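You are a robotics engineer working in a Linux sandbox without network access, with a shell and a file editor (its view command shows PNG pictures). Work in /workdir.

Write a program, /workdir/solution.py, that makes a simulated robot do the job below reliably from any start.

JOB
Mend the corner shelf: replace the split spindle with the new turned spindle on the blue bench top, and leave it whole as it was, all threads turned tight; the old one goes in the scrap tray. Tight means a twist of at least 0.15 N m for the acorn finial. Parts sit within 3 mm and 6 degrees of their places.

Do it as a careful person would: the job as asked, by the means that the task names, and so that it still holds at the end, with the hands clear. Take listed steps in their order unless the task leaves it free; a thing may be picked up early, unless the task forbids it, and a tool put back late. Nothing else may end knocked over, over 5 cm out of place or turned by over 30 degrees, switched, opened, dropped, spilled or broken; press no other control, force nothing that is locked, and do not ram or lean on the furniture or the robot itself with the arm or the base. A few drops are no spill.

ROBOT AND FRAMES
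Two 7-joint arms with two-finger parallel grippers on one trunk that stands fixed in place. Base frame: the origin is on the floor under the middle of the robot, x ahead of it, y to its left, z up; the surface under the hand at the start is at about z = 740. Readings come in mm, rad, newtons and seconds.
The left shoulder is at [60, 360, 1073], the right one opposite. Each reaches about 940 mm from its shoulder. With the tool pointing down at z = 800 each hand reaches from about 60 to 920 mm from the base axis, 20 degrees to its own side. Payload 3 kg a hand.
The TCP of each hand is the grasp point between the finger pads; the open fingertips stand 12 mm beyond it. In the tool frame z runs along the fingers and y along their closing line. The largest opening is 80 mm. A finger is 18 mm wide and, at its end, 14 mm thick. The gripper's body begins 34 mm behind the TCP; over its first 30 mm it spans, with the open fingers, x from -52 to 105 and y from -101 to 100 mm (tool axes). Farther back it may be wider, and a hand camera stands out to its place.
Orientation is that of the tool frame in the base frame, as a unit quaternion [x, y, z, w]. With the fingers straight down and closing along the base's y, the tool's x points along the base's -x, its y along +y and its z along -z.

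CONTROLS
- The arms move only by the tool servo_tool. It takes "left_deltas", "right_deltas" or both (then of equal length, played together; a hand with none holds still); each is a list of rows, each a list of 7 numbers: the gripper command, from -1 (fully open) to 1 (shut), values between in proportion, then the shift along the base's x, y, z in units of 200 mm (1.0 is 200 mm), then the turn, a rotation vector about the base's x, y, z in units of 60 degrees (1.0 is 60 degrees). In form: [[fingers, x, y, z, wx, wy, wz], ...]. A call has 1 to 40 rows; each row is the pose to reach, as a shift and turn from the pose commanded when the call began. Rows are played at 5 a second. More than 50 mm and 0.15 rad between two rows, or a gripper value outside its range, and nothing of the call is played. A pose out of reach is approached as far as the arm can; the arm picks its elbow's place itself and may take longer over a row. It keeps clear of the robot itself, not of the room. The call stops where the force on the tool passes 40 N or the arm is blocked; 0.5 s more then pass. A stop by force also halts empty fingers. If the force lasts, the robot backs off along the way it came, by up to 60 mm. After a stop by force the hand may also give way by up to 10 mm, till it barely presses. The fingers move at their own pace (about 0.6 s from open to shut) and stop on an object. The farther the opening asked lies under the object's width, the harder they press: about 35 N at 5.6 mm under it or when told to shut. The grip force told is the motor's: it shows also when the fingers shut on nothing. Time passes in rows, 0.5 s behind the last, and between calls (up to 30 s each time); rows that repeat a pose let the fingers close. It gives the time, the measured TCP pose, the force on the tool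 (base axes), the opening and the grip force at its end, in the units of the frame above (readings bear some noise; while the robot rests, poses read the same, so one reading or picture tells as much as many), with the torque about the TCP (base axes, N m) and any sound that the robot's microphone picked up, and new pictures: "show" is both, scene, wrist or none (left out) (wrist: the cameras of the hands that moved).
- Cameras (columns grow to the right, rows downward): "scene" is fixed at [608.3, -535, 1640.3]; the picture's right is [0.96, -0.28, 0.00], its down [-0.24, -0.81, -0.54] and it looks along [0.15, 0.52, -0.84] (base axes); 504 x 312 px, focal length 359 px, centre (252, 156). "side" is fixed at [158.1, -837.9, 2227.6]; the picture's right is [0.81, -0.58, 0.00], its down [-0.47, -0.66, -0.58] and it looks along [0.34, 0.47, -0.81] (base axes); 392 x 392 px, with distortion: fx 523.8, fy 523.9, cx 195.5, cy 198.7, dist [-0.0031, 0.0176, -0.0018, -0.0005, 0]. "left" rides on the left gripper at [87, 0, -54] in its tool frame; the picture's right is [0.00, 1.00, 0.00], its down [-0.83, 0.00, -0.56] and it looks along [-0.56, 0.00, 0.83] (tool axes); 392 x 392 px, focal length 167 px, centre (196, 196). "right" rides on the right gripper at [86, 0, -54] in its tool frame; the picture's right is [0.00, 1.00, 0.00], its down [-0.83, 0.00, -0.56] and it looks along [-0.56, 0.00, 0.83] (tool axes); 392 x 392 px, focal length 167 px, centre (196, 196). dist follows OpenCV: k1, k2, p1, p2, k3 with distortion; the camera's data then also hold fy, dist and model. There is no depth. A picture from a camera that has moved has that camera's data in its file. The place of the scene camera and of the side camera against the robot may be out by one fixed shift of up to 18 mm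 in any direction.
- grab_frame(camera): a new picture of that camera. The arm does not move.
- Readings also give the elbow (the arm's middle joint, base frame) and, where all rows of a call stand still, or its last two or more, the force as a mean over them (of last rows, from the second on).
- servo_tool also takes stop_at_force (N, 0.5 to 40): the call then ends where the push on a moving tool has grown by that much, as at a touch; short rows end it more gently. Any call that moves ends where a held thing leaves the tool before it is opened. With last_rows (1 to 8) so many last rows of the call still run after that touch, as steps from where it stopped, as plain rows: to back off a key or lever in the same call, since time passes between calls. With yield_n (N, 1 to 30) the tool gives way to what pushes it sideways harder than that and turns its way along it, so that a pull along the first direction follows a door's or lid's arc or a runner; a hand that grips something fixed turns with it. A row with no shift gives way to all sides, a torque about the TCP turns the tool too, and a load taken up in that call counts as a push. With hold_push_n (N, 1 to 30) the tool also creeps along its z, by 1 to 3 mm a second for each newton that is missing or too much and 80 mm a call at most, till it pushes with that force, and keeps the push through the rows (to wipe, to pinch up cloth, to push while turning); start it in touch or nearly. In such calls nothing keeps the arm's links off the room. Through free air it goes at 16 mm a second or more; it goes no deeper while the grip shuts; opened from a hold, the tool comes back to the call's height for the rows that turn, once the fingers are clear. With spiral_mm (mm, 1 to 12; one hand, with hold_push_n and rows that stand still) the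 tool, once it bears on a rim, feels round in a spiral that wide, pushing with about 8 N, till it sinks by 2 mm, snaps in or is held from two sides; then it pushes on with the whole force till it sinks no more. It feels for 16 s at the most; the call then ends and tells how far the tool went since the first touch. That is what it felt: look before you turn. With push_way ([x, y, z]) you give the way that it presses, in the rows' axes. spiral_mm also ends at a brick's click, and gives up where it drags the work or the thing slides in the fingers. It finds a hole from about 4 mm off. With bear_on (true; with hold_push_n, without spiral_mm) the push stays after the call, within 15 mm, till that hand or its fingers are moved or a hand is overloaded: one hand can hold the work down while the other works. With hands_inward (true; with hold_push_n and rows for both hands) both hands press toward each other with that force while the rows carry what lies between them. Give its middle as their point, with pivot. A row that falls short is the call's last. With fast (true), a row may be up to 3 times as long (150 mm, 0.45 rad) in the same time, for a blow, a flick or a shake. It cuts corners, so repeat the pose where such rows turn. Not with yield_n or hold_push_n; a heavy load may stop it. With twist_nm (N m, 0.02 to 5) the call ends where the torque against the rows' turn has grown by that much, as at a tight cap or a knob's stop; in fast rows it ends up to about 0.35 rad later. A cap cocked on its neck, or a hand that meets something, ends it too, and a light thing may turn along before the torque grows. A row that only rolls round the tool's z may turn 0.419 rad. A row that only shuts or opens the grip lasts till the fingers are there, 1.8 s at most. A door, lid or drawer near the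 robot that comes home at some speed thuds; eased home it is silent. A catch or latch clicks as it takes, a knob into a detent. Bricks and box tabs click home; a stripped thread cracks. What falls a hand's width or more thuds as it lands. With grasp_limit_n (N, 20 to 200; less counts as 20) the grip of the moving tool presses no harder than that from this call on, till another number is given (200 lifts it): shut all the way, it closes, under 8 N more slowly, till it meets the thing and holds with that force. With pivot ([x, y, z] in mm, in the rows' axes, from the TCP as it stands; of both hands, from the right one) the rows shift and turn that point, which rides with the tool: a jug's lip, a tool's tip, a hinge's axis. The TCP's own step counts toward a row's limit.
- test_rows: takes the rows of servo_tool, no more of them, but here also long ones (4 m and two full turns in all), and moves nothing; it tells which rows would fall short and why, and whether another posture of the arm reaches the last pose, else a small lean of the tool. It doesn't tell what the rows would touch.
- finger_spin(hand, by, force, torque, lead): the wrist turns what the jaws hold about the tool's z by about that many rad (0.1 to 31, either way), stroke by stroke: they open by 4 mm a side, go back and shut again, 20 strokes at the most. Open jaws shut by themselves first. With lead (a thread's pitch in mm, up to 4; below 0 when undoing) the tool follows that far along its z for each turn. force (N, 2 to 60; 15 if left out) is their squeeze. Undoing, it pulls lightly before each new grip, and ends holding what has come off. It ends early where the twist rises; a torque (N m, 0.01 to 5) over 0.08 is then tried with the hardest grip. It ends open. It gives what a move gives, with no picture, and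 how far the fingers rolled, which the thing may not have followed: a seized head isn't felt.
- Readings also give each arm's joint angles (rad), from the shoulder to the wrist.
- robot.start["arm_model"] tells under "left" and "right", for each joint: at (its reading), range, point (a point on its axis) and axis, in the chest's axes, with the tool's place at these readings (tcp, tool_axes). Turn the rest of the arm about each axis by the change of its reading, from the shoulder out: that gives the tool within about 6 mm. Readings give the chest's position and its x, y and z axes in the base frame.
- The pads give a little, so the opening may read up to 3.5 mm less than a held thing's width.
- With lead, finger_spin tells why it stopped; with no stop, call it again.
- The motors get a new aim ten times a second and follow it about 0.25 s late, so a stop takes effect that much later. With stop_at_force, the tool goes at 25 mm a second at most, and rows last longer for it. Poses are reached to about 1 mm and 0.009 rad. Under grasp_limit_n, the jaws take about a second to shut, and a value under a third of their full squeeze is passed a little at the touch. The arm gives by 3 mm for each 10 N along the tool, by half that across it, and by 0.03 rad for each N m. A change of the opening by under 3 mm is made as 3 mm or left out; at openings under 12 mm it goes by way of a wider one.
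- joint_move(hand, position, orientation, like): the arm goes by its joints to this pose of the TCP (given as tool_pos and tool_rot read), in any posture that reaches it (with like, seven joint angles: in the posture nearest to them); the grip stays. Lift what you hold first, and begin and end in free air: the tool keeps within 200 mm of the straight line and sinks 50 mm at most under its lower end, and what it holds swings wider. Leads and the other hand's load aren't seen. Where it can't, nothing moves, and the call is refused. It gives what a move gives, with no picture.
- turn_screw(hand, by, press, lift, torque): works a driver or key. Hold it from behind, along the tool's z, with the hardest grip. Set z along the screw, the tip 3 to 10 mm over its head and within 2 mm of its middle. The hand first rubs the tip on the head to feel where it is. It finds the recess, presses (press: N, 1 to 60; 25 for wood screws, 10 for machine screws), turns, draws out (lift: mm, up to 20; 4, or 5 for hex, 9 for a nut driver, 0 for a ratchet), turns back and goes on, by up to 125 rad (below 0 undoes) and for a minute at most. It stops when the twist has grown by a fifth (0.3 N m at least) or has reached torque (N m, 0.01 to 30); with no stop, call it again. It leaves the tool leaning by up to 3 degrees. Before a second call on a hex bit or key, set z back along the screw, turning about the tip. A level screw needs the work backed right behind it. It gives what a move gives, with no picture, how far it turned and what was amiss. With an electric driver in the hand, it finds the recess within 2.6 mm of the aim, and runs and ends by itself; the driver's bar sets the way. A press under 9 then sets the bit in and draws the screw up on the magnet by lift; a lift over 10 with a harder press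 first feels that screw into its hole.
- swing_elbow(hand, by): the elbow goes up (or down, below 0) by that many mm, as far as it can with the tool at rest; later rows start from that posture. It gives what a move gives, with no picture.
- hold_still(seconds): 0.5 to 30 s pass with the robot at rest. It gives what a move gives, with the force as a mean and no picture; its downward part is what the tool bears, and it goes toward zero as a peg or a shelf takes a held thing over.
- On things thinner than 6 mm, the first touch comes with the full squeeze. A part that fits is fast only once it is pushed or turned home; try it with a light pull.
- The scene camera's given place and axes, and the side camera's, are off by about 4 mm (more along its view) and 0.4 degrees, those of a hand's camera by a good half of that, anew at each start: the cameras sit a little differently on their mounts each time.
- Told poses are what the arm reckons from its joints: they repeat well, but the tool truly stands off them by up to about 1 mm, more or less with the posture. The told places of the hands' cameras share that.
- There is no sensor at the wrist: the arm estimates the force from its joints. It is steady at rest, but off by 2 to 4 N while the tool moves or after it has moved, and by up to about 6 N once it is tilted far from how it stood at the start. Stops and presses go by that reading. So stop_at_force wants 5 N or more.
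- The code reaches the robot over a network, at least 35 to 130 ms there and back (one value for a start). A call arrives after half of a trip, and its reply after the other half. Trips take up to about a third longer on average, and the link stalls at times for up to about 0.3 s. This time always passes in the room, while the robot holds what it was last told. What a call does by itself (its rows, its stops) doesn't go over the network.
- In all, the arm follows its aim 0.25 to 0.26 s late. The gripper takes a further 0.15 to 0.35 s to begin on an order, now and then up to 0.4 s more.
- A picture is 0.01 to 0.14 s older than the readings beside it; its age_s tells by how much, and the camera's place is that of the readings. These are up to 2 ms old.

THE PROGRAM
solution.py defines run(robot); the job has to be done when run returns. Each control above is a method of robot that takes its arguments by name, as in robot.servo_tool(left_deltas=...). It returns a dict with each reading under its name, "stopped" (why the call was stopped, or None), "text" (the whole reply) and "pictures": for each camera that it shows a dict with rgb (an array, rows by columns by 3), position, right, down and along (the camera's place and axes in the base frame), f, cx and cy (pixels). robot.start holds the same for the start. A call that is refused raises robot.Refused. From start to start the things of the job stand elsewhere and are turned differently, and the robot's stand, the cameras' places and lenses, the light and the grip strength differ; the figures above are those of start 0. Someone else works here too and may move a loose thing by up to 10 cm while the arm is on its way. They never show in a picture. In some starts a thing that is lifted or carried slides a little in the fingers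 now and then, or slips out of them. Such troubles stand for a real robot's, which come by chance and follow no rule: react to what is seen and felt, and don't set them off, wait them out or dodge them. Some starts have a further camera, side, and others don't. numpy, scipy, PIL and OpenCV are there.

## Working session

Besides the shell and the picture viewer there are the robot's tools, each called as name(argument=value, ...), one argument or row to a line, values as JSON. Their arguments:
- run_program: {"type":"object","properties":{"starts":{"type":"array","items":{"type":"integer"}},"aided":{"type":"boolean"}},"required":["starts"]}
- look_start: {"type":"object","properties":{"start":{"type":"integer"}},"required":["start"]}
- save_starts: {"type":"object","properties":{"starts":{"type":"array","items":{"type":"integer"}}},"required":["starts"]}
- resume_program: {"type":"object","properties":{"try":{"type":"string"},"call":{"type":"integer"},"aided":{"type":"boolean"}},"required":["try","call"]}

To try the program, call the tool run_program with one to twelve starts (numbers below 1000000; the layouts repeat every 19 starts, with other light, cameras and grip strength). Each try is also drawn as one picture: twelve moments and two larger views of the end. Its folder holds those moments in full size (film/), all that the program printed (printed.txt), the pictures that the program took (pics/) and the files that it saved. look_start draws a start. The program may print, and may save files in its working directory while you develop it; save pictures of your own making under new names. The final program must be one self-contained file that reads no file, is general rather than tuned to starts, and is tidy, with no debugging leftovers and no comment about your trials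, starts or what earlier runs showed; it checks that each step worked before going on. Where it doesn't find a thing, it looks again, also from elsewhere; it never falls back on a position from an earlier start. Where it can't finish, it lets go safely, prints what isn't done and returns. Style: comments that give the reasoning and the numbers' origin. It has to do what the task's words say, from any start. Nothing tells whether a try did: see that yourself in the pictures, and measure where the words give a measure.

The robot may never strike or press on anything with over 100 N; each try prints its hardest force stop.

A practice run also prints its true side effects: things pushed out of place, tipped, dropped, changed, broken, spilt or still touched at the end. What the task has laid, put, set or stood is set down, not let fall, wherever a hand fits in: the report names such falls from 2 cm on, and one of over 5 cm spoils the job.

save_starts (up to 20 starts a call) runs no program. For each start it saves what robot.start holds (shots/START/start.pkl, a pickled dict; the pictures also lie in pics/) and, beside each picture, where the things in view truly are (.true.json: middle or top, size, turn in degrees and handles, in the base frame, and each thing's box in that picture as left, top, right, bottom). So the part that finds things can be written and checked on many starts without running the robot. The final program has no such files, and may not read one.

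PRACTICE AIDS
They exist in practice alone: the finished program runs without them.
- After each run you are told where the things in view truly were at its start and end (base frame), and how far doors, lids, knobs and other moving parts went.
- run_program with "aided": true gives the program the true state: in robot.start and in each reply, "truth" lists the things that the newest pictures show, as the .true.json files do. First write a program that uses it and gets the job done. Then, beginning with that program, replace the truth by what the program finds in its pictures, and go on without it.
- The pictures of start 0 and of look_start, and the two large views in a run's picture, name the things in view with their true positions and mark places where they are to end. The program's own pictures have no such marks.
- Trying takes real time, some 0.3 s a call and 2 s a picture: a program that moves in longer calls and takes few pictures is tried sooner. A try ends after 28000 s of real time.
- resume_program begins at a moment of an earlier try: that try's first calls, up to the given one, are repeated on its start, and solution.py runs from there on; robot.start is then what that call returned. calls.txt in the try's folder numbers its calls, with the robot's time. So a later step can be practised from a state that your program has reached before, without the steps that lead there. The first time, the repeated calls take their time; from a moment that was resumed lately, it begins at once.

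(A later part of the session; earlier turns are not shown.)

```bash
cd /workdir; cat src/c_hand.py; cat tail.py
```

```text
# -------------------------------------------------------------------- moving
ROLL_ROW = 0.415            # a row that only rolls may turn 0.419
STROKE = 5.39               # 13 such rows; the wrist's whole range is 5.72
PLAY = 22                   # how much wider than a thing the fingers open for it


def tool_pose(point, yaw, lean=0.0):
    """Fingers down, the camera looking along yaw; a lean above 0 lowers the camera's side."""
    return pose(*point, yaw, np.pi - lean)


class Hand:
    """One arm. Every move is asked for from the measured pose, so repeating it corrects it."""

    def __init__(self, robot, side):
        self.robot, self.side, self.reply = robot, side, robot.start
        mirror = 1 if side == "right" else -1
        self.shoulder = np.array([60, -360 * mirror, 1073.0])
        self.mid_roll = 0.785 * mirror      # the yaw off the arm's direction with the wrist mid-range
        self.mount = np.zeros(6)
        self.opening = 80.0
        self.load = None

    def reading(self, name):
        return self.reply[f"{self.side}_{name}"]

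    @property
    def pose(self):
        result = pose(*self.reading("tool_pos"))
        result[:3, :3] = Rotation.from_quat(self.reading("tool_rot")).as_matrix()
        return result

    def look(self):
        shot = self.robot.grab_frame(camera=self.side)["pictures"][self.side]
        return Picture(shot, self.pose, self.reading("grip_width"), self.mount)

    def polar(self, tool):
        """Distance, bearing, height, wrist roll and lean: paths straight in these stay within reach."""
        x, y, _ = tool[:3, 3] - self.shoulder
        bearing = np.arctan2(y, x)
        return np.array([np.hypot(x, y), bearing, tool[2, 3], wrapped(yaw_of(tool) - bearing - self.mid_roll),
                         np.arctan2(-tool[2, 0], -tool[2, 2])])

    def from_polar(self, distance, bearing, z, roll, lean):
        x, y = self.shoulder[:2] + distance * np.array([np.cos(bearing), np.sin(bearing)])
        return tool_pose((x, y, z), bearing + self.mid_roll + roll, lean)

    def nearest(self, tool):
        """The nearest pose in easy reach, for looking."""
        far = np.sqrt(760 ** 2 - (tool[2, 3] + 210 - self.shoulder[2]) ** 2)
        return self.from_polar(*np.clip(self.polar(tool), [350, -2, 0, -2.6, -1], [far, 2, 2000, 2.6, 1]))

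    def stretch(self, tool):
        """From shoulder to wrist, 719 mm at most. By the arm's model, the wrist is 207 mm behind the TCP, 88 mm off."""
        x, y, z = moved(inv(tool), self.shoulder)
        return np.hypot(np.hypot(x, y) - 88, z + 207)

    def within(self, tool, stretch):
        """The pose, drawn in towards the shoulder till it takes no more than that stretch."""
        for _ in range(3):
            tool = self.from_polar(*self.polar(tool) - [max(0, self.stretch(tool) - stretch), 0, 0, 0, 0])
        return tool

    def spare_reach(self, tool):
        """How far a pose is from the arm's limits; a hundredth of a radian of roll counts as 1 mm."""
        _, _, _, roll, lean = self.polar(tool)
        folded = np.hypot(*(moved(tool, (0, 0, -207)) - self.shoulder)[:2])
        return min(708 - self.stretch(tool), folded - 310, 100 * (2.8 - roll), 100 * (roll + 2.8 - 1.8 * max(lean, 0)))

    def call(self, control, **arguments):
        self.reply = getattr(self.robot, control)(**arguments)
        stopped = self.reply["stopped"] or ""
        if self.load and ("left the tool" in stopped or self.reading("grip_width") < 5):
            raise self.unload().lose("slipped out of the fingers")
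        return stopped

    def play(self, rows, **options):
        """Play rows of (opening, shift, turn); tells whether they were stopped."""
        deltas = [[1 - opening / 40, *(np.array(shift) / 200).tolist(), *(np.array(turn) / np.radians(60)).tolist()]
                  for opening, shift, turn in rows]
        self.opening = rows[-1][0]
        return self.call("servo_tool", **{f"{self.side}_deltas": deltas}, **options)

    def fingers(self, opening, squeeze=200):
        self.play([(opening, (0, 0, 0), (0, 0, 0))], grasp_limit_n=squeeze)

    def move(self, target, step):
        """Head for a pose, step mm to a row, for at most half a turn."""
        now = self.pose
        start, end = self.polar(now), self.polar(target)
        change = end - start
        length = np.linalg.norm(change[:3] * [1, max(start[0], end[0]), 1])
        count = int(max(length / step, (abs(change[1] + change[3]) + abs(change[4])) / 0.135)) + 1
        limit = max(700, self.stretch(now), self.stretch(target))
        for count in itertools.count(count):
            path = [self.within(self.from_polar(*p), limit) for p in np.linspace(start, end, count + 1)[1:]] + [target]
            if max(map(gap, [now] + path, path)) < 48:
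                break
        # A load may slide down, or slip out and get under the fingers, so it is lowered by feel.
        guard = {"stop_at_force": 15} if self.load and -change[2] > max(0.9 * length, 10) else {}
        if self.play([(self.opening, (p - now)[:3, 3], Rotation.from_matrix((p @ inv(now))[:3, :3]).as_rotvec())
                      for p in path[:22]], **guard):
            raise Failed(f"the {self.side} hand was stopped on its way to {np.round(target[:3, 3])}")

    def go(self, target, step=40.0):
        """Go to a pose through what should be free air."""
        for _ in range(6):
            if gap(self.pose, target) < 2.5 and twist(self.pose, target) < 0.03:
                return
            self.move(target, step)
        raise NoRoom(f"the {self.side} hand can't get to {np.round(target[:3, 3])}")

    def retire(self):
        """Go to rest by the joints, which unwinds them; coming from straight ahead keeps the elbow in."""
        for x, z in ((540, 1140), (370, 1200)):
            if self.call("joint_move", hand=self.side, position=[x, self.shoulder[1], z], orientation=[0, 1, 0, 0],
                         like=[0, -0.5, 0, 2.3, 0, 1.2, 0]):
                raise Failed(f"the {self.side} arm can't get to its rest")

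    def settle(self, target):
        """Close the last millimetre, which the joints' friction leaves."""
        for _ in range(3):
            if np.hypot(*(self.pose - target)[:2, 3]) > 0.3 or twist(self.pose, target) > 0.005:
                self.move(target, 5)

    def feel_down(self, z, step=5.0, tries=4):
        """Sink to a height or till something is touched; gives the height reached.

        The force reading wanders by a few newtons, so a stop counts only if another try gets no deeper.
        """
        for _ in range(tries):
            before = self.pose[2, 3]
            count = min(39, int(abs(before - z) / step) + 1)
            rows = [(self.opening, (0, 0, dz), (0, 0, 0)) for dz in np.linspace(0, z - before, count + 1)[1:]]
            stopped = self.play(rows, stop_at_force=6)
            if not stopped or self.pose[2, 3] < z + 4 or before - self.pose[2, 3] < 1:
                break
        return self.pose[2, 3]

    def wiggle(self):
        """Circle and swivel, so that each hole that is up to 3 mm off passes over its pin.

        Sinking by 4 mm meanwhile presses with 13 N at most, as the arm gives by 3 mm for 10 N.
        """
        shares = np.linspace(0, 1, 41)[1:]
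        sizes, angles = np.sin(np.pi * shares), 10 * np.pi * shares
        rows = [(0, (3 * size * np.cos(a), 3 * size * np.sin(a), -4 * share), (0, 0, 0.015 * size * np.sin(0.45 * a)))
                for share, size, a in zip(shares, sizes, angles)]
        self.play(rows, stop_at_force=25)

    def roll(self, by):
        turns = np.linspace(0, by, int(abs(by) / ROLL_ROW) + 2)[1:]
        self.play([(self.opening, (0, 0, 0), (0, 0, turn)) for turn in turns])

    def unwinding(self):
        """The roll that would bring the wrist to the middle of its range."""
        return self.reading("joint angles")[6] * np.sign(self.mid_roll) + self.mid_roll

    def roll_to_end(self, way):
        """Wind the wrist back so that a whole stroke is free; way is 1 for anticlockwise from above."""
        self.roll(self.unwinding() - way * STROKE / 2)

    def stroke(self, way, squeeze, keep=False):
        """Grip, turn by a stroke while following the 1 mm thread, and unless keep, let go and wind back."""
        rise = way * STROKE / (2 * np.pi)
        shares = np.linspace(0, 1, 14)
        rows = [(0, (0, 0, rise * s), (0, 0, way * STROKE * s)) for s in [*shares, 1]]
        if not keep:
            rows += [(36, (0, 0, rise), (0, 0, way * STROKE * s)) for s in shares[::-1]]
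        if self.play(rows, grasp_limit_n=squeeze):
            raise Failed("a finial can't be turned")

    def nip(self):
        """Tighten by some 0.06 N m; gives the twist, as the fall in the wrist's reading when the fingers open.

        At this squeeze the pads slip at about 0.25 N m, which spares the thread. Slipping pads roll a thing
        out from between them, so the turn is short, and each grip lies across the one before.
        """
        opening = self.opening
        self.roll(np.copysign(np.pi / 2, self.unwinding()))
        self.fingers(0, 28)
        self.play([(0, (0, 0, 0), (0, 0, -turn)) for turn in (0.05, 0.1, 0.15)])
        held = self.reading("wrist_torque")[2]
        self.fingers(opening)
        return held - self.reading("wrist_torque")[2]

    def grip(self, least, most):
        """Shut the fingers; tells whether they hold something that thick. The pads give by up to 3.5 mm."""
        opening = self.opening
        self.fingers(0)
        if least - 4 < self.reading("grip_width") < most + 2:
            return True
        self.fingers(max(opening, least + 10))
        return False

    def take(self, part):
        """Grip a part and count it as the load. The jaws square and centre it."""
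        spine = inv(self.pose) @ part.pose @ part.spine
        along, side, up = spine[:3, :3].T
        if isinstance(part, Rail):
            face, least = (side, 24) if abs(side[1]) > abs(up[1]) else (up, 18)
        else:
            face, least = unit([0, 1, 0] - along[1] * along), part.width
        # A fallen part may be caught askew, by a thin place or by its ends.
        if not (self.grip(least, least) if part.base else self.grip(9, 76)):
            raise part.lose("isn't between the fingers")
        pivot = pose(*spine[:3, 3] - (spine[:3, 3] @ along) * along)
        square = np.cross(face * np.sign(face[1]), (0, 1, 0)) * (self.reading("grip_width") < least + 2)
        square = unit(square) * np.arcsin(min(1, np.linalg.norm(square)))
        part.place = pivot @ nudge(np.r_[0, -pivot[1, 3], 0, square]) @ inv(pivot) @ spine @ inv(part.spine)
        self.load, part.base, part.fitted = part, self, False

    def unload(self):
        part, self.load = self.load, None
        part.base, part.place = None, part.pose
        return part

    def let_go(self):
        if self.load:
            self.unload()
        self.fingers(min(80, self.reading("grip_width") + PLAY))


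def clearance(tool, opening, points):
    """The least distance between points and the hand, as boxes measured on the other hand's pictures of it."""
    inner, outer = opening / 2, opening / 2 + 19
    boxes = np.array([[(-10, inner, -36), (10, outer, 12)], [(-10, -outer, -36), (10, -inner, 12)],     # fingers
                      [(-21, -102, -60), (21, 102, -36)], [(-32, -102, -150), (32, 102, -60)],          # palm
                      [(-54, -17, -100), (106, 17, -45)], [(-50, -50, -260), (50, 50, -100)]])          # camera, wrist
    local = moved(inv(tool), points)[:, None]
    return np.linalg.norm(np.maximum(0, np.maximum(boxes[:, 0] - local, local - boxes[:, 1])), axis=2).min(initial=100)




# ---- development harness (not part of the program)
import sys, time, pickle, traceback
sys.path.insert(0, '/workdir')
from dev import Rec, extra
from dims import shelf_from
np.set_printoptions(precision=2, suppress=True, linewidth=220)
OUT = None
def log(*a): _print(*a, file=OUT, flush=True)
class Rec2(Rec):
    n = 0
    def _put(s, n, k, v):
        Rec._put(s, n, k, v)
        if n == 'start': return
        Rec2.n += 1
        if n != 'grab_frame':
            side = 'left' if 'left_deltas' in k or k.get('hand') == 'left' else 'right'
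            o = {a: b for a, b in k.items() if 'deltas' not in a and a != 'hand'}
            log(f"   .{Rec2.n} {v['clock']:.0f}s {side[0]} {len(k.get(side+'_deltas',[]))}", v[side+'_tool_pos'], 'q3', v[side+'_joint angles'][2], 'q7', v[side+'_joint angles'][6], 'F', v[side+'_ft_force'], 'w', v[side+'_grip_width'], v[side+'_gripper_force'], o or '', ' | '.join(x for x in extra(v).split(' | ') if 'so far' not in x)[:150])
        else: Rec2.truth = v.get('truth')
def kind(shape):
    for n, s in (('shelf', BOARD), ('acorn', FINIAL), ('spindle', SPINDLE), ('rail', LOWER_RAIL), ('block', BLOCK), ('tray', TRAY)):
        if shape[0][1].shape == s[0][1].shape and shape[0][0] == s[0][0]: return n
def err(shape, W, T):
    k = kind(shape)
    if not T or W is None: return ''
    try:
        if k == 'shelf':
            o, a, R = shelf_from(T); S = pose(*o, 740, a); c = [65, 65, 0]
            return np.r_[(moved(W, c) - moved(S, c))[:2], np.degrees(wrapped(yaw_of(W) - a))]
        c = moved(W, {'acorn': (0, 0, 19), 'spindle': (0, 0, 38), 'rail': (2, 0, 9), 'block': (0, 0, 49), 'tray': (0, 0, 17)}[k])
        t = min((t for t in T if {'block': 'spindle'}.get(k, k) in t['name'] and 'centre' in t), key=lambda t: np.linalg.norm(c - t['centre']))
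        return c - t['centre'], 'tilt', round(float(np.degrees(np.arccos(np.clip(W[2, 2], -1, 1)))), 1), t['tilt']
    except Exception: return '?'
_fit, _search, _hunt, _look, _blemish, _attempt = fit, search, hunt, Hand.look, blemish, Job.attempt
DEPTH = [0]; FITS = None
small = lambda ps: [(l, p.astype(np.float32)) for l, p in ps]
def fit(shape, start, pictures, others=(), freedom=ON_BENCH, axes=None, **k):
    mount = pictures[0].mount.copy()
    W, m = _fit(shape, start, pictures, others, freedom, axes, **k)
    if not DEPTH[0]:
        held = axes is not None and np.allclose(axes[:3, 3], pictures[0].tool[:3, 3])
        pickle.dump(([p.n for p in pictures], small(shape), start, small(others), freedom, axes, k, mount, W, m), FITS); FITS.flush()
        log(f"  fit@{pictures[0].n}", 'held' if held else '', kind(shape), round(m, 2), (inv(pictures[0].tool) @ W)[:3, 3] if held else np.r_[W[:3, 3], np.degrees(yaw_of(W))], 'err', err(shape, W, pictures[0].truth),
            pictures[0].mount * [1, 1, 1, 1e3, 1e3, 1e3] if k.get('calibrate') else '')
    return W, m
def search(shape, picture, *a, **k):
    DEPTH[0] += 1
    try: W, m = _search(shape, picture, *a, **k)
    finally: DEPTH[0] -= 1
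    log(f"  search@{picture.n}", kind(shape), round(m, 2), None if W is None else np.r_[W[:3, 3], np.degrees(yaw_of(W))], 'err', err(shape, W, picture.truth))
    return W, m
def hunt(part, pictures, centre, radius, others, *a, **k):
    DEPTH[0] += 1; t = time.time()
    try: W, m = _hunt(part, pictures, centre, radius, others, *a, **k)
    finally: DEPTH[0] -= 1
    with open('hunts.pkl', 'ab') as f: pickle.dump(([p.n for p in pictures], part.name, JOB.all.index(part), centre, radius, pictures[0].mount.copy(), snapshot(JOB), W, m), f)
    log(f"  hunt@{pictures[0].n}", part.name, round(m, 2), None if W is None else np.r_[W[:3, 3], np.degrees(yaw_of(W))], 'err', err(part.shape, W, sum((p.truth or [] for p in pictures), [])), f'{time.time()-t:.0f}s')
    return W, m
_pinpoint = pinpoint
def pinpoint(piece, picture):
    s = _pinpoint(piece, picture); log(f"  pinpoint@{picture.n}", s[:2, 3]); return s
def blemish(picture, spindle, others):
    b = _blemish(picture, spindle, others)
    if b: log(f"  blemish@{picture.n}", spindle[:2, 3].round(), round(b, 3))
    return b
def look(self):
    p = _look(self); p.n = Rec2.n - N0; p.truth = Rec2.truth
    if self.load and p.truth:
        t = min((t for t in p.truth if 'centre' in t), key=lambda t: np.linalg.norm(p.tool[:3, 3] - t['centre']) + 1e3 * (self.load.name.split()[-1] not in t['name']))
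        log(f'  inhand@{p.n}', t['name'], moved(inv(p.tool), t['centre']).round(1), 'tilt', t.get('tilt'))
    return p
Hand.look = look
def snapshot(self):
    def enc(v):
        if isinstance(v, (Thing, Hand)): return ('ref', self.all.index(v))
        if isinstance(v, list) and v and isinstance(v[0], Thing): return ('refs', [self.all.index(t) for t in v])
        return v
    return [{a: enc(v) for a, v in vars(o).items() if a not in ('robot', 'reply', 'all', 'shape', 'face', 'rest')} for o in self.all + [self]]
def restore(self, st):
    objs = self.all = self.things + [self.hand, self.idle]
    for o, d in zip(objs + [self], st):
        for a, v in d.items():
            if isinstance(v, tuple) and v[0] == 'ref': v = objs[v[1]]
            if isinstance(v, tuple) and v[0] == 'refs': v = [objs[i] for i in v[1]]
            setattr(o, a, v)
HOOK = None
def attempt(self, what, step):
    global K, JOB
    K += 1; JOB = self
    if RESUME and K <= RESUME[1]:
        if K < RESUME[1]: return True
        restore(self, pickle.load(open(f'/workdir/runs/{RESUME[0]}/state{K}.pkl', 'rb')))
    if not hasattr(self, 'all'): self.all = self.things + [self.hand, self.idle]
    pickle.dump(snapshot(self), open(f'state{K}.pkl', 'wb'))
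    log(f"STEP {K} call {Rec2.n} real {time.time()-T0:.0f}: {what}")
    if STOP and K >= STOP: raise SystemExit
    if HOOK: HOOK(self, K)
    return _attempt(self, what, step)
Job.attempt = attempt
_run, _print = run, print
def print(*a, **k):
    _print(*a, **k)
    if 'file' not in k: _print('PRINT', *a, file=OUT, flush=True)
def run(robot):
    global OUT, FITS, K, T0, N0
    OUT, FITS, K, T0 = open('out.txt', 'w'), open('fits.pkl', 'wb'), 0, time.time()
    N0 = Rec2.n = RESUME[2] if RESUME else 0
    robot = Rec2(robot)
    if 'right_tool_pos' not in robot.start: robot.start = robot.hold_still(seconds=0.5)
    try: _run(robot)
    except SystemExit: pass
    except Exception: print(traceback.format_exc()[-900:])
```

```bash
cd /workdir; cat src/a_models.py
```

```text
"""Mend the corner shelf: swap its split spindle for the new one.

The spindles are caught between the board and two rails, which three acorn
finials clamp on the posts' studs. So the finials and the rails come off and
wait on the bench, the spindles change places, and all goes back in reverse.
The right hand does all of it. Things are found by matching measured shapes to
its camera's pictures, afresh before every grasp and every fitting. A part that
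slips out of the fingers is hunted for, stood up again and taken anew.

Lengths are in mm and angles in rad. A pose is a 4 x 4 matrix.
"""
import itertools
from contextlib import suppress
from functools import partial

import cv2
import numpy as np
from numpy.linalg import inv
from scipy.ndimage import map_coordinates, maximum_filter1d
from scipy.optimize import least_squares
from scipy.spatial import cKDTree
from scipy.spatial.transform import Rotation

# ---------------------------------------------------------------- the things
# Sizes are measured on close-up pictures. The shelf's frame lies on the bench
# under the corner post, x along the lower rail and y along the upper one.
BENCH = 740.0
SPAN = 197.0                # from post to post
BOARD_TOP = 20.0
RAIL_SEAT = 80.0            # the posts' shoulders
RAIL_TOP = 98.0
STUD_TOP = 105.0
TENON = 8.0                 # length of a spindle's round end
POSTS = [(0.0, SPAN), (0.0, 0.0), (SPAN, 0.0)]
SOCKETS = [(SPAN * k / 4, 0.0) for k in (1, 2, 3)] + [(0.0, SPAN * k / 4) for k in (1, 2, 3)]

RING = 20                   # points round a circle
NO_POINTS = np.zeros((0, 3))

# What a surface looks like; NOTHING is the bench, OTHER any thing but the one looked for.
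NOTHING, DARK, STEEL, WOOD, PALE, RED, OTHER, HIDDEN = range(8)


class Failed(Exception):
    """A step did not work out."""


class NoRoom(Failed):
    """The hand can't get to where it is needed."""


def pose(x=0.0, y=0.0, z=0.0, yaw=0.0, pitch=0.0, roll=0.0):
    result = np.eye(4)
    result[:3, :3] = Rotation.from_euler("ZYX", [yaw, pitch, roll]).as_matrix()
    result[:3, 3] = x, y, z
    return result


def moved(frame, points):
    return np.asarray(points, float) @ frame[:3, :3].T + frame[:3, 3]


def raised(frame, height):
    return pose(z=height) @ frame


def gap(a, b):
    return np.linalg.norm(a[:3, 3] - b[:3, 3])


def twist(a, b):
    return Rotation.from_matrix(a[:3, :3] @ b[:3, :3].T).magnitude()


def yaw_of(frame):
    return np.arctan2(-frame[0, 1], frame[1, 1])


def heading(vector):
    return np.arctan2(vector[1], vector[0])


def unit(vectors):
    return vectors / (np.linalg.norm(vectors, axis=-1, keepdims=True) + 1e-9)


def wrapped(angle):
    return (angle + np.pi) % (2 * np.pi) - np.pi


def prism(look, corners, low, high):
    """A convex piece: its look, and points some 10 mm apart along its edges."""
    corners = np.array(corners, float)
    rim = np.vstack([np.linspace(a, b, int(np.linalg.norm(b - a) / 10) + 1, endpoint=False)
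                     for a, b in zip(corners, np.roll(corners, -1, axis=0))])
    return look, np.array([(x, y, z) for z in (low, high) for x, y in rim])


def box(look, x0, x1, half_width, low, high):
    return prism(look, [(x0, -half_width), (x1, -half_width), (x1, half_width), (x0, half_width)], low, high)


def turned(look, *sections):
    """The convex pieces of a lathe-turned thing; a section lists (height, radius)."""
    angles = np.linspace(0, 2 * np.pi, RING, endpoint=False)
    return [(look, np.array([(r * np.cos(a), r * np.sin(a), z) for z, r in section for a in angles]))
            for section in sections]


def placed(shape, frame):
    return [(look, moved(frame, points)) for look, points in shape]


def drilled(x0, x1, low, high, x):
    """A length of rail with a stud hole at x."""
    return [box(WOOD, x0, x1, 12, low, high)] + placed(HOLE, pose(x, 0, high)) + placed(HOLE, pose(x, 0, low, 0, np.pi))


FINIAL = turned(DARK, [(0, 10.2), (2.5, 10.2), (7.5, 7.7)], [(7.5, 7.7), (13.5, 12.6), (25, 12.6), (38, 1.7)])
SPINDLE = turned(WOOD, [(0, 2.5), (1.5, 4), (8, 4)], [(8, 7), (12, 7), (16, 5)],
                 [(16, 5), (30, 7.5), (46, 7.5), (60, 5)],
                 [(60, 5), (64, 7), (68, 7)], [(68, 4), (74.5, 4), (76, 2.5)])
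POST = (turned(WOOD, [(20, 11), (29, 11), (34, 8)], [(34, 8), (50, 11), (66, 8)], [(66, 8), (71, 11), (80, 11)])
        + turned(STEEL, [(RAIL_SEAT, 3), (89, 3)], [(89, 3), (RAIL_TOP, 3)], [(RAIL_TOP, 3), (STUD_TOP, 3)]))
ARC = [(240 * np.cos(a) - 18, 240 * np.sin(a) - 18) for a in np.linspace(0, np.pi / 2, 40)]
BOARD = [prism(WOOD, [(-18, -18)] + ARC, 0, BOARD_TOP)] + [p for xy in POSTS for p in placed(POST, pose(*xy))]
# What a finial and a spindle are aimed at, in the frames of their seats.
STUD = turned(STEEL, [(0, 3), (6, 3), (7, 2)])
SOCKET = turned(DARK, [(TENON, 4.2)])
# A rail's frame lies on its underside, midway between its stud holes, with the half lap at -x.
HOLE = turned(DARK, [(0, 3.6)])
MORTISES = [p for k in (-1, 0, 1) for p in placed(turned(DARK, [(0, 4.2)]), pose(SPAN * k / 4, pitch=np.pi))]
LOWER_RAIL = drilled(-86.5, 114.5, 0, 18, SPAN / 2) + drilled(-110.5, -86.5, 0, 9, -SPAN / 2) + MORTISES
UPPER_RAIL = drilled(-86.5, 114.5, 0, 18, SPAN / 2) + drilled(-110.5, -86.5, 9, 18, -SPAN / 2) + MORTISES
# The block that holds the new spindle, about that spindle.
BLOCK = [box(PALE, -35, 85, 25, 0, 19)]
BLOCK_HOLES = [pose(z=11), pose(50, z=11)]
TRAY = [box(RED, -75, 75, 55, 0, 35)]
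# Points that fill the faces between whose edges a finger would seem to fit.
BOARD_FACE = [(x - 18, y - 18, BOARD_TOP) for x in range(0, 240, 12) for y in range(0, 240, 12) if np.hypot(x, y) < 240]
BLOCK_FACE = [(x, y, 19) for x in range(-23, 85, 12) for y in (-12, 0, 12)]
RAIL_FACE = [(x, 0, z) for x in range(-84, 114, 12) for z in (0, 18)]


class Thing:
    """Something on the bench, or else on a base: another thing or the hand. Its place is told from there."""

    def __init__(self, name, shape, face=NO_POINTS, base=None, place=None):
        self.name, self.shape, self.face, self.base, self.place, self.lost = name, shape, face, base, place, False

    @property
    def pose(self):
        return self.base.pose @ self.place if self.base else self.place

    @property
    def root(self):
        return self.base if isinstance(self.base, Thing) else self


class Part(Thing):
    """A thing that gets carried.

    The fingers take it hold mm over its foot, where it is width mm thick. Its spine is a frame
    in its middle with x along it, from foot to head; lying, it is taken neck mm along that. Its core
    is a rounded box that outlines it roughly: half the length, width and height, and the rounding.
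    """

    def __init__(self, name, shape, shelf, seat, face=NO_POINTS):
        super().__init__(name, shape, face, shelf, seat)
        self.seat, self.fitted = seat, True

    def lose(self, how):
        self.base, self.place, self.lost, self.fitted = None, self.pose, True, False
        return Failed(f"the {self.name} {how}")


class Finial(Part):
    hold, width, spine, neck, core = 19.5, 25, pose(z=19, pitch=-np.pi / 2), 0, (6.5, 0, 0, 12)


class Spindle(Part):
    hold, width, spine, neck, core = 56, 15, pose(z=38, pitch=-np.pi / 2), 10, (26, 0, 0, 7)


class Rail(Part):
    hold, width, spine, neck, core = 16, 24, pose(2, 0, 9, np.pi), 77, (112, 12, 9, 0)


def located(things):
    return [thing for thing in things if thing.root.place is not None and not thing.lost]


def pieces_of(things):
    return [piece for thing in located(things) for piece in placed(thing.shape, thing.pose)]


def points_of(pieces):
    return np.vstack([NO_POINTS] + [points for _, points in pieces])


def bulk(things):
    """The points that the hand has to keep off."""
    return np.vstack([points_of(pieces_of(things))] + [moved(thing.pose, thing.face) for thing in located(things)])


def middle(pieces):
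    points = points_of(pieces)
    return (points.min(0) + points.max(0))[:2] / 2
```

```bash
cd /workdir; cat src/b_vision.py
```

```text
# -------------------------------------------------------------------- seeing
def ramp(value, low, high):
    return np.clip((value - low) / (high - low), 0, 1)


def spaced(corners, gap):
    """Points gap apart round a polygon, and the side that each lies on."""
    loop = np.vstack([corners, corners[:1]])
    along = np.r_[0, np.cumsum(np.linalg.norm(np.diff(loop, axis=0), axis=1))]
    marks = np.arange(gap / 2, along[-1], gap)
    return np.column_stack([np.interp(marks, along, c) for c in loop.T]), np.searchsorted(along, marks) - 1


class Picture:
    """A hand camera's picture, with its geometry and its colours sorted."""

    def __init__(self, shot, tool, opening, mount):
        self.rgb = shot["rgb"].astype(np.float32)
        self.position = np.array(shot["position"], float)
        self.axes = np.array([shot["right"], shot["down"], shot["along"]], float)
        self.focal, self.centre = shot["f"], np.array([shot["cx"], shot["cy"]]) - 0.5
        self.tool, self.mount = tool, mount
        # Colour ratios don't change with shadows; the constant tames the grain in the dark.
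        red, green, blue = cv2.GaussianBlur(self.rgb, (0, 0), 0.6).transpose(2, 0, 1)
        self.warmth = (red - blue) / (red + blue + 12)
        self.redness = (red - green) / (red + green + 12)
        self.light = np.log(red + green + blue + 30)
        # The bench is blue to grey (warmth under 0.05), wood 0.15 to 0.5. The tray's redness is over 0.26,
        # and its green is as low as its blue, while wood's green lies about midway to its red.
        cool = 1 - ramp(self.warmth, 0.05, 0.12)
        self.red = ramp(self.redness, 0.22, 0.3) * ramp((red - green) / np.maximum(red - blue, 5), 0.7, 0.8)
        self.wood = (1 - cool) * (1 - self.red)
        fingers = [[(x, side * (opening / 2 + y), z) for x in (-10, 10)
                    for y, z in ((2, 12), (15, 12), (30, -36), (2, -45), (30, -45))] for side in (-1, 1)]
        palm = [(x, y, z) for x, z in ((25, -34), (25, -52)) for y in (-100, 100)]
        body = [(HIDDEN, np.array(points)) for points in fingers + [palm]]
        self.hidden = cv2.dilate(self.draw(placed(body, tool)), np.ones((11, 11), np.uint8)) > 0
        # Paper is at least half as bright again as the bench, or as bright as the camera can show.
        usual = np.median(self.light[~self.hidden & (cool >= cool[~self.hidden].max() / 2)])
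        self.paper = cool * np.maximum(ramp(self.light - usual, 0.36, 0.46), ramp(green, 240, 250))
        self.bench = cool - self.paper

    def seen_from(self, points, mount=None):
        """Points in the camera's axes; mount is the camera's small shift and turn off its told place."""
        mount = self.mount if mount is None else mount
        local = (points - self.position) @ self.axes.T
        return local + mount[:3] + np.cross(mount[3:], local)

    def project(self, points, mount=None):
        local = self.seen_from(points, mount)
        return self.centre + self.focal * local[..., :2] / np.maximum(local[..., 2:], 1.0)

    def outlines(self, pieces):
        """Each piece's look and outline, back to front: the camera is above, so higher pieces hide lower ones."""
        def order(piece):
            look, points = piece
            return round(points[:, 2].min()), look, -np.linalg.norm(points.mean(0) - self.position)
        for look, points in sorted(pieces, key=order):
            if len(points) == RING and np.linalg.det(points[:3] - self.position) > 0:
                continue                # a hole in a face that is turned away
            points = points[self.seen_from(points)[:, 2] > 12]
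            if len(points) > 2:
                yield look, points[cv2.convexHull(self.project(points).astype(np.float32), returnPoints=False)[:, 0]]

    def draw(self, pieces):
        """What each pixel should look like."""
        looks = np.zeros(self.rgb.shape[:2], np.uint8)
        for look, outline in self.outlines(pieces):
            cv2.fillConvexPoly(looks, np.round(self.project(outline) * 16).astype(np.int32), look, shift=4)
        return looks

    @staticmethod
    def read(image, pixels, order=1, outside=0):
        return map_coordinates(image, [pixels[..., 1], pixels[..., 0]], order=order, cval=outside)

    def pick(self, image, local):
        """A quicker read, at points in the camera's axes."""
        pixels = (self.centre + 0.5 + self.focal * local[..., :2] / np.maximum(local[..., 2:], 1.0)).astype(int)
        return image[pixels[..., 1].clip(0, image.shape[0] - 1), pixels[..., 0].clip(0, image.shape[1] - 1)]

    def strange_edges(self, known):
        """The edges that known pieces don't explain: at most 1 long, at twice the angle of their normals."""
        slopes = [cv2.Sobel(image, -1, 1, 0) / 4 + 1j * cv2.Sobel(image, -1, 0, 1) / 4
                  for image in (self.warmth, self.redness, 0.3 * self.light)]
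        edges = sum(slope ** 2 for slope in slopes)
        edges /= np.abs(edges) + 0.07 ** 2
        explained = np.pad(self.hidden[2:-2, 2:-2], 2, constant_values=True).astype(np.uint8)
        for _, outline in self.outlines(known):
            cv2.polylines(explained, [np.round(self.project(outline) * 16).astype(np.int32)], True, 1, 4, shift=4)
        # Only the board has room for a fallen part on it.
        explained |= self.draw([piece for piece in known if len(piece[1]) != len(BOARD[0][1])])
        return np.dstack([edges.real, edges.imag]).astype(np.float32) * (explained == 0)[..., None]

    def from_above(self, image, xs, ys, z, unseen=0.0):
        """An image spread on the level z, indexed by x and y."""
        grid = np.stack(np.meshgrid(xs, ys, [z], indexing="ij"), axis=-1)[:, :, 0]
        return self.read(np.where(self.hidden, np.float32(unseen), image), self.project(grid), outside=unseen)

    def edges(self, pieces, others, reach):
        """Look for the pieces' outlines within reach pixels of where they are expected.

        Gives outline points, their outward normals in the picture, the pixels where
        the edge was found, and whether it was distinct there.
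        """
        looks = self.draw(pieces + [(max(look, OTHER), points) for look, points in others])
        looks[self.hidden] = HIDDEN
        points, normals, kinds = [NO_POINTS], [np.zeros((0, 2))], []
        for look, outline in self.outlines(pieces):
            marks, sides = spaced(outline, np.clip(np.ptp(outline, axis=0).max() / 20, 0.4, 2.5))
            side = (self.project(np.roll(outline, -1, axis=0)) - self.project(outline))[sides]
            points.append(marks)
            normals.append(side[:, ::-1] * [1, -1] / (np.linalg.norm(side, axis=1, keepdims=True) + 1e-9))
            kinds += [look] * len(marks)
        points, normals, kinds = np.vstack(points), np.vstack(normals), np.array(kinds)
        pixels = self.project(points)
        deep, inner, outer, beyond, far = (self.read(looks, pixels + step * normals, 0, HIDDEN)
                                           for step in (-3, -1, 1.5, 3.5, reach))
        usable = ((inner == kinds) & (outer != kinds) & (outer == beyond) & (deep != HIDDEN) & (far != HIDDEN)
                  & (kinds != STEEL) & (np.isin(outer, (NOTHING, PALE, OTHER)) | (outer == WOOD) & (kinds == DARK)))
        points, normals, kinds, pixels, outer = (a[usable] for a in (points, normals, kinds, pixels, outer))

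        # Across an edge, the measure that tells the two sides apart falls by 0.1 or more within 2 pixels.
        steps = np.arange(-reach - 1, reach + 1.01, 0.25)
        lines = pixels[:, None] + steps[:, None] * normals[:, None]
        profiles = np.array([self.read(image, lines) for image in (self.warmth, self.redness, self.light)])
        (warmer, redder, lighter), steps = profiles[..., :-8] - profiles[..., 8:], steps[4:-4]
        # Against another thing, either side may be the lighter or the warmer one.
        fall = np.select([test[:, None] for test in (outer != NOTHING, kinds == DARK, kinds == RED)],
                         [np.sqrt(warmer ** 2 + redder ** 2 + (0.3 * lighter) ** 2), np.hypot(warmer, 0.15 * lighter),
                          redder], warmer)
        peaks = np.where(fall == maximum_filter1d(fall, 9), np.minimum(fall, 0.25), 0)
        best = np.argmax(peaks * (1 - 0.5 * (steps / reach) ** 2), axis=1)
        distinct = (fall[np.arange(len(best)), best] > 0.07) & (np.abs(steps[best]) < reach)
        found = pixels + steps[best][:, None] * normals

        # Ratios favour the brighter side, so the edge is then set where the two sides' light mixes
        # half and half. The usual gamma of 2.2 turns a pixel's value into light.
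        lines = found[:, None] + np.linspace(-2.4, 2.4, 17)[:, None] * normals[:, None]
        colours = np.stack([self.read(self.rgb[..., c], lines) for c in range(3)], axis=-1) ** 2.2
        contrast = colours[:, :3].mean(1) - colours[:, -3:].mean(1)
        share = np.einsum("nsc,nc->ns", colours - colours[:, -3:].mean(1, keepdims=True), contrast)
        share = np.clip(share / ((contrast ** 2).sum(1, keepdims=True) + 1e-6), 0, 1)
        found += np.clip(4.8 * (share.mean(1) - 0.5), -1.4, 1.4)[:, None] * normals
        return points, normals, found, distinct


def nudge(change):
    result = np.eye(4)
    result[:3, :3] = Rotation.from_rotvec(change[3:]).as_matrix()
    result[:3, 3] = change[:3]
    return result


# How far a fit may expect to shift and turn something, along and about x, y and z.
ON_BENCH = np.array([8, 8, 0, 0, 0, 0.1])
ANYHOW = np.array([4, 4, 4, 0.15, 0.15, 0.15])
MOUNT_ERROR = np.array([2.5, 2.5, 3.5, 0.005, 0.005, 0.005])    # from the robot's data sheet
# Shadows and glare hide up to a quarter of a true outline; stray edges match up to a third of a false one.
SURE, PLAUSIBLE = 0.7, 0.45


def fit(shape, start, pictures, others=(), freedom=ON_BENCH, axes=None, calibrate=False, reaches=(8, 5, 3, 2.5)):
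    """Move a shape till its outlines lie on the pictures' edges.

    Gives its pose and the share of its outline that then matches. With calibrate, the
    camera's place on the hand is corrected as well, which needs views from all round.
    """
    frame = np.eye(4) if axes is None else axes.copy()
    if axes is None:
        frame[:3, 3] = start[:3, 3]
    rest = inv(frame) @ start
    values, match = np.zeros(12 if calibrate else 6), 0.0

    def where(v):
        return frame @ nudge(v[:6] * freedom) @ rest

    def misses(v, sightings):
        now, mount = where(v), v[6:] * MOUNT_ERROR if calibrate else None
        return np.concatenate([((picture.project(moved(now, points), mount) - found) * normals).sum(1)
                               for picture, points, normals, found in sightings])

    for reach in reaches:
        now, sightings, expected = where(values), [], 0
        for picture in pictures:
            points, normals, found, distinct = picture.edges(placed(shape, now), list(others), reach)
            sightings.append((picture, moved(inv(now), points[distinct]), normals[distinct], found[distinct]))
            expected += len(points)
        if expected < 12:
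            return start, 0.0
        values = least_squares(lambda v: np.r_[misses(v, sightings), np.repeat(v, 25) / 5], values,
                               loss="cauchy", f_scale=reach / 5, max_nfev=15).x
        if calibrate:
            pictures[0].mount[:] = values[6:] * MOUNT_ERROR
        match = np.sum(np.abs(misses(values, sightings)) < 1.2) / expected
    return where(values), match


def pinpoint(piece, picture):
    """The level shift that sets a stud on a grey spot in the wood, or a socket on a dark one; none if no spot shows.

    The shelf's outline alone can be 4 mm out, where a side in deep shadow is lost against the bench.
    """
    for look, outline in picture.outlines([piece]):
        image = picture.warmth if look == STEEL else 0.3 * picture.light
        shifts = np.mgrid[-7:7:0.2, -7:7:0.2, 0:1].reshape(3, -1).T
        rim = spaced(outline, 1)[0]
        core, inner, outer = (picture.read(image, picture.project(rim + grown * (rim - rim.mean(0)) + shifts[:, None]))
                              for grown in (-0.7, -0.25, 0.35))
        best = np.argmax((2 * outer - inner - core).mean(1))
        if np.percentile(outer[best], 25) - core[best].mean() > 0.06:
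            return pose(*shifts[best])
    return pose()


def search(shape, picture, centre, others, radius=330, step=4.0):
    """Find a shape on the bench within radius of centre. Gives what fit gives.

    The likely places are those where its colour fills it and bare bench surrounds it;
    the outline decides between them.
    """
    chance = np.random.default_rng(0)
    sizes = np.array([np.linalg.norm(np.ptp(points, axis=0)) ** 1.5 for _, points in shape])
    inside = np.array([points.mean(0) + np.sqrt(chance.uniform(0.1, 0.9)) * (chance.choice(points) - points.mean(0))
                       for _, points in (shape[k] for k in chance.choice(len(shape), 240, p=sizes / sizes.sum()))])
    corners = points_of(shape)
    plan = np.vstack([corners[:, :2] + 8 * np.array([np.cos(a), np.sin(a)]) for a in np.arange(8) * np.pi / 4])
    loop = cv2.convexHull(plan.astype(np.float32))[:, 0]
    around = np.pad(spaced(loop, cv2.arcLength(loop, True) / 50)[0], ((0, 0), (0, 1)))

    pad = int(np.linalg.norm(plan, axis=1).max() / step) + 2
    count = 2 * int(radius / step) + 1
    xs, ys = (c + step * (np.arange(count + 2 * pad) - count // 2 - pad) for c in centre[:2])
    taken = cv2.dilate(picture.draw(others), np.ones((3, 3), np.uint8)) > 0
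    own = {RED: picture.red, PALE: picture.wood + picture.paper}.get(shape[0][0], picture.wood)
    own = np.where(taken, np.float32(0.3), own)
    levels = np.round(inside[:, 2] / 5).astype(int)
    layers = {k: picture.from_above(own, xs, ys, BENCH + 5 * k, 0.5) for k in set(levels)}
    # The bench shows beside a thing's foot on its near side, and beside its top on the far side.
    bench = np.where(taken, np.float32(0.7), picture.bench + picture.paper / 2)
    heights = BENCH + np.linspace(0, corners[:, 2].max(), 4)
    bare = np.max([picture.from_above(bench, xs, ys, z, 0.6) for z in heights], axis=0)
    tests = [(inside, [layers[k] for k in levels]), (around, [bare] * len(around))]
    finds = []
    for yaw in np.radians(np.arange(0, 360, 5)):
        score = 1.0
        for points, layers in tests:
            cells = np.round(moved(pose(yaw=yaw), points)[:, :2] / step).astype(int) + pad
            score = score * sum(layer[i:i + count, j:j + count] for layer, (i, j) in zip(layers, cells)) / len(cells)
        i, j = np.unravel_index(score.argmax(), score.shape)
        finds.append((score[i, j], pose(xs[i + pad], ys[j + pad], BENCH, yaw)))
    tried = []
    for score, start in sorted(finds, key=lambda find: -find[0]):
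        if score > 0.4 and len(tried) < 6 and all(twist(start, other) > 0.3 for other, _, _, _ in tried):
            tried.append((start, score, *fit(shape, start, [picture], others, reaches=(8, 8, 5, 3, 2.5))))
    return max(tried, key=lambda t: t[1] * t[3])[2:] if tried else (None, 0.0)


def rough_scorer(core, pictures, others, ground):
    """A function that rates many spines at once (rows of x, y, z, yaw, pitch, roll).

    A core scores where it is wood-coloured and its outline runs along edges that no known thing explains.
    """
    length, width, height, rounding = core
    count = 3 + int(length / 12)
    angles = np.radians(np.r_[[0] * count, [180] * count, 45, 90, 135, 225, 270, 315])[:, None, None]
    stations = length * np.r_[np.tile(np.linspace(-0.95, 0.95, count), 2), 1, 1, 1, -1, -1, -1][:, None, None]
    maps = [picture.strange_edges(others) for picture in pictures]

    def rate(spines, blur):
        turns, total = Rotation.from_euler("ZYX", spines[:, 3:]).as_matrix(), 0
        for picture, edges in zip(pictures, maps):
            along, side, up = np.einsum("ij,njk->kni", picture.axes, turns)
            centres = picture.seen_from(spines[:, :3])
            across = unit(np.cross(along, centres))
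            normals = np.cos(angles) * across + np.sin(angles) * np.cross(unit(centres), across)
            out = rounding + width * np.abs((normals * side).sum(2)) + height * np.abs((normals * up).sum(2))
            axis = centres + stations * along
            found = picture.pick(cv2.GaussianBlur(edges, (0, 0), blur), axis + out[..., None] * normals)
            x, y, _ = normals.transpose(2, 0, 1)
            agreement = (found[..., 0] * (x * x - y * y) + found[..., 1] * 2 * x * y) / (x * x + y * y)
            total = total + (agreement * picture.pick(picture.wood, axis)).mean(0)
        ends = spines[:, :3] + np.array([-length, 0, length])[:, None, None] * turns[:, :, 0]
        return total * (ends[..., 2] - rounding - height > ground(ends) - 4).all(0)
    return rate


def hunt(part, pictures, centre, radius, others, ground, likely):
    """Find a part within radius of centre, at a likely pose or lying anyhow. Gives what fit gives."""
    chance, count = np.random.default_rng(0), 200000
    length, width, height, rounding = part.core
    pitch = np.choose(chance.choice(3, count, p=(0.6, 0.15, 0.25)), (0, -np.pi / 2, chance.normal(0, 0.2, count)))
    roll = chance.choice((0, np.pi / 2), count)
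    spots = centre + chance.uniform(-radius, radius, (count, 2))
    floor = np.maximum(ground(spots), BENCH + chance.uniform(-STUD_TOP, STUD_TOP, count))
    z = floor + rounding + length * np.abs(np.sin(pitch)) + np.cos(pitch) * np.where(roll, width, height)
    spines = np.column_stack([spots, z, chance.uniform(0, np.pi, count), pitch, roll])
    rate = rough_scorer(part.core, pictures, others, ground)
    scores = np.concatenate([rate(batch, 2) for batch in np.split(spines, 40)])
    # The best guesses climb by random steps, on ever sharper edges.
    for keep, blur in ((2000, 2), (800, 1), (300, 0.5)):
        spines = spines[np.argsort(-scores)]
        _, firsts = np.unique(np.round(spines[:, :3] / (4 + length / 8)), axis=0, return_index=True)
        spines = spines[np.sort(firsts)[:keep]]
        keep = len(spines)
        scores = rate(spines, blur)
        for _ in range(60):
            steps = chance.normal(size=(keep, 6)) * chance.uniform(0.2, 1, (keep, 1)) * blur
            trials = spines + steps * [2, 2, 2, 2 / length, 2 / length, 0.1]
            lengthwise = Rotation.from_euler("ZYX", spines[:, 3:]).apply([length / 10, 0, 0])
            trials[:, :3] += lengthwise * chance.normal(size=(keep, 1))
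            better = rate(trials, blur)
            spines[better > scores] = trials[better > scores]
            scores = np.maximum(scores, better)
    guesses = []
    for spine in (pose(*spines[k]) for k in np.argsort(-scores) if scores[k] > 0.6 * scores.max()):
        if len(guesses) < 4 and sum(gap(spine, other) < 8 + length for other in guesses) < 2:
            guesses.append(spine)
    # The core looks the same from either end and either way up; the true outline doesn't.
    starts = [guess @ pose(yaw=yaw, roll=roll) @ inv(part.spine)
              for guess in guesses for yaw in (0, np.pi) for roll in ((0, np.pi) if width else (0,))]
    starts = [start for start in starts if isinstance(part, Rail) or start[2, 2] > -0.9]    # none stands on its head
    # Farther off, so little of an outline may show that it matches by chance.
    starts += [start for start in likely if np.linalg.norm((start @ part.spine)[:2, 3] - centre) < radius]
    finds = [(None, 0.0)]
    for start in starts:
        place, match = fit(part.shape, start, pictures, others, ANYHOW, start @ part.spine, reaches=(4, 3, 3, 2.5))
        points = points_of(placed(part.shape, place))
        sunk = TENON * (isinstance(part, Spindle) and place[2, 2] > 0.99)       # it may stand in a socket
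        finds.append((place, match * (points[:, 2] > ground(points) - 4 - sunk).all()))
    return max(finds, key=lambda find: find[1])


def blemish(picture, spindle, others):
    """How much colour a spindle's belly loses along a line with sound wood on both sides; 0 if it isn't in view.

    A split is pale and black, and gives over 0.1. Grain and shadows give under 0.05.
    """
    towards = picture.position - spindle[:3, 3]
    angles = heading(towards) + np.linspace(-1, 1, 17)
    points = spindle[:3, 3] + [[(7 * np.cos(a), 7 * np.sin(a), z) for a in angles] for z in range(24, 53, 2)]
    pixels = picture.project(points)
    covered = picture.read((picture.hidden | (picture.draw(others) > 0)).astype(np.uint8), pixels, 0, 1).any(1)
    if covered.mean() > 0.4 or np.hypot(*towards[:2]) < 0.5 * towards[2]:
        return 0.0
    warmth = picture.read(picture.warmth, pixels[~covered])
    left, right = (np.maximum.accumulate(warmth[:, ::way], axis=1)[:, ::way] for way in (1, -1))
    return (np.minimum(left, right) - warmth).max(1).mean()
```

```bash
cd /workdir; ls runs | tail -8; grep -n -E "STEP|PRINT|FORCED" runs/059_start504/out.txt | cut -c1-170
```

```text
058_start505
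058_start506
058_start507
058_start508
058_start509
059_start500
059_start504
059_start507
1:STEP 1 call 0 real 0: find the shelf, the new spindle and the tray
17:STEP 2 call 16 real 19: tell which spindle is split
36:STEP 3 call 25 real 28: take off the first finial
56:FORCED DROP first finial
60:PRINT Trying to take off the first finial: the first finial slipped
80:PRINT Trying to take off the first finial: a finial can't be turned
114:STEP 4 call 97 real 200: take off the corner finial
159:STEP 5 call 129 real 314: take off the third finial
214:STEP 6 call 162 real 450: take off the upper rail
224:FORCED DROP upper rail
228:PRINT Trying to take off the upper rail: the upper rail slipped
259:STEP 7 call 201 real 541: take off the lower rail
269:FORCED DROP lower rail
273:PRINT Trying to take off the lower rail: the lower rail slipped
321:PRINT Trying to take off the lower rail: the lower rail slipped out of the fingers
346:PRINT Trying to take off the lower rail: the lower rail slipped out of the fingers
378:STEP 8 call 281 real 717: put the split spindle in the tray
390:FORCED DROP split spindle
394:PRINT Trying to put the split spindle in the tray: the split spindle slipped
448:STEP 9 call 334 real 785: fit the new spindle
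459:FORCED DROP new spindle
463:PRINT Trying to fit the new spindle: the new spindle slipped
491:PRINT Trying to fit the new spindle: the new spindle slipped out of the fingers
546:PRINT Trying to fit the new spindle: the new spindle slipped out of the fingers
632:PRINT Trying to fit the new spindle: the new spindle can't be found
712:PRINT Trying to fit the new spindle: the new spindle can't be found
797:PRINT Trying to fit the new spindle: the new spindle can't be found
798:STEP 10 call 651 real 1511: put down what the hand holds
799:STEP 11 call 651 real 1511: clear the hand away
804:PRINT Not done: fit the new spindle; fit the lower rail; fit the upper rail; fit the first finial; fit the corner finial; fit the third finial
```

```bash
cd /workdir; grep -n -E "STEP|PRINT|FORCED" runs/059_start500/out.txt | cut -c1-170 | head -30; grep -n -E "STEP|PRINT|FORCED" runs/059_start507/out.txt | cut -c1-170 | head -30
```

```text
1:STEP 1 call 0 real 0: find the shelf, the new spindle and the tray
14:STEP 2 call 13 real 15: tell which spindle is split
36:STEP 3 call 22 real 23: take off the first finial
54:FORCED DROP first finial
58:PRINT Trying to take off the first finial: the first finial slipped
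79:PRINT Trying to take off the first finial: a finial can't be turned
96:PRINT Trying to take off the first finial: a finial can't be turned
128:STEP 4 call 107 real 224: take off the corner finial
164:STEP 5 call 139 real 331: take off the third finial
197:STEP 6 call 168 real 455: take off the upper rail
205:FORCED DROP upper rail
209:PRINT Trying to take off the upper rail: the upper rail slipped
269:STEP 7 call 206 real 547: take off the lower rail
279:FORCED DROP lower rail
283:PRINT Trying to take off the lower rail: the lower rail slipped
341:STEP 8 call 244 real 623: put the split spindle in the tray
353:FORCED DROP split spindle
357:PRINT Trying to put the split spindle in the tray: the split spindle slipped
410:STEP 9 call 295 real 693: fit the new spindle
421:FORCED DROP new spindle
425:PRINT Trying to fit the new spindle: the new spindle slipped
476:FORCED DROP new spindle
480:PRINT Trying to fit the new spindle: the new spindle slipped
541:STEP 10 call 375 real 802: fit the lower rail
580:FORCED DROP lower rail
584:PRINT Trying to fit the lower rail: the lower rail slipped
602:FORCED DROP lower rail
606:PRINT Trying to fit the lower rail: the lower rail slipped
673:STEP 11 call 459 real 950: fit the upper rail
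744:FORCED DROP upper rail
1:STEP 1 call 0 real 0: find the shelf, the new spindle and the tray
19:STEP 2 call 18 real 20: tell which spindle is split
37:STEP 3 call 27 real 28: take off the first finial
54:FORCED DROP first finial
58:PRINT Trying to take off the first finial: the first finial slipped
83:PRINT Trying to take off the first finial: a finial can't be turned
134:PRINT Trying to take off the first finial: something is in the way of the first finial
150:PRINT Trying to take off the first finial: something is in the way of the first finial
166:PRINT Trying to take off the first finial: something is in the way of the first finial
173:PRINT Trying to take off the first finial: something is in the way of the first finial
174:STEP 4 call 115 real 250: put down what the hand holds
181:PRINT Trying to put down what the hand holds: something is in the way of the first finial
188:PRINT Trying to put down what the hand holds: something is in the way of the first finial
195:PRINT Trying to put down what the hand holds: something is in the way of the first finial
202:PRINT Trying to put down what the hand holds: something is in the way of the first finial
209:PRINT Trying to put down what the hand holds: something is in the way of the first finial
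216:PRINT Trying to put down what the hand holds: something is in the way of the first finial
217:STEP 5 call 145 real 315: clear the hand away
224:PRINT Trying to clear the hand away: it found no way there; nothing moved
225:PRINT Trying to clear the hand away: it found no way there; nothing moved
226:PRINT Trying to clear the hand away: it found no way there; nothing moved
233:PRINT Not done: take off the first finial; put the split spindle in the tray; fit the new spindle; fit the first finial
```

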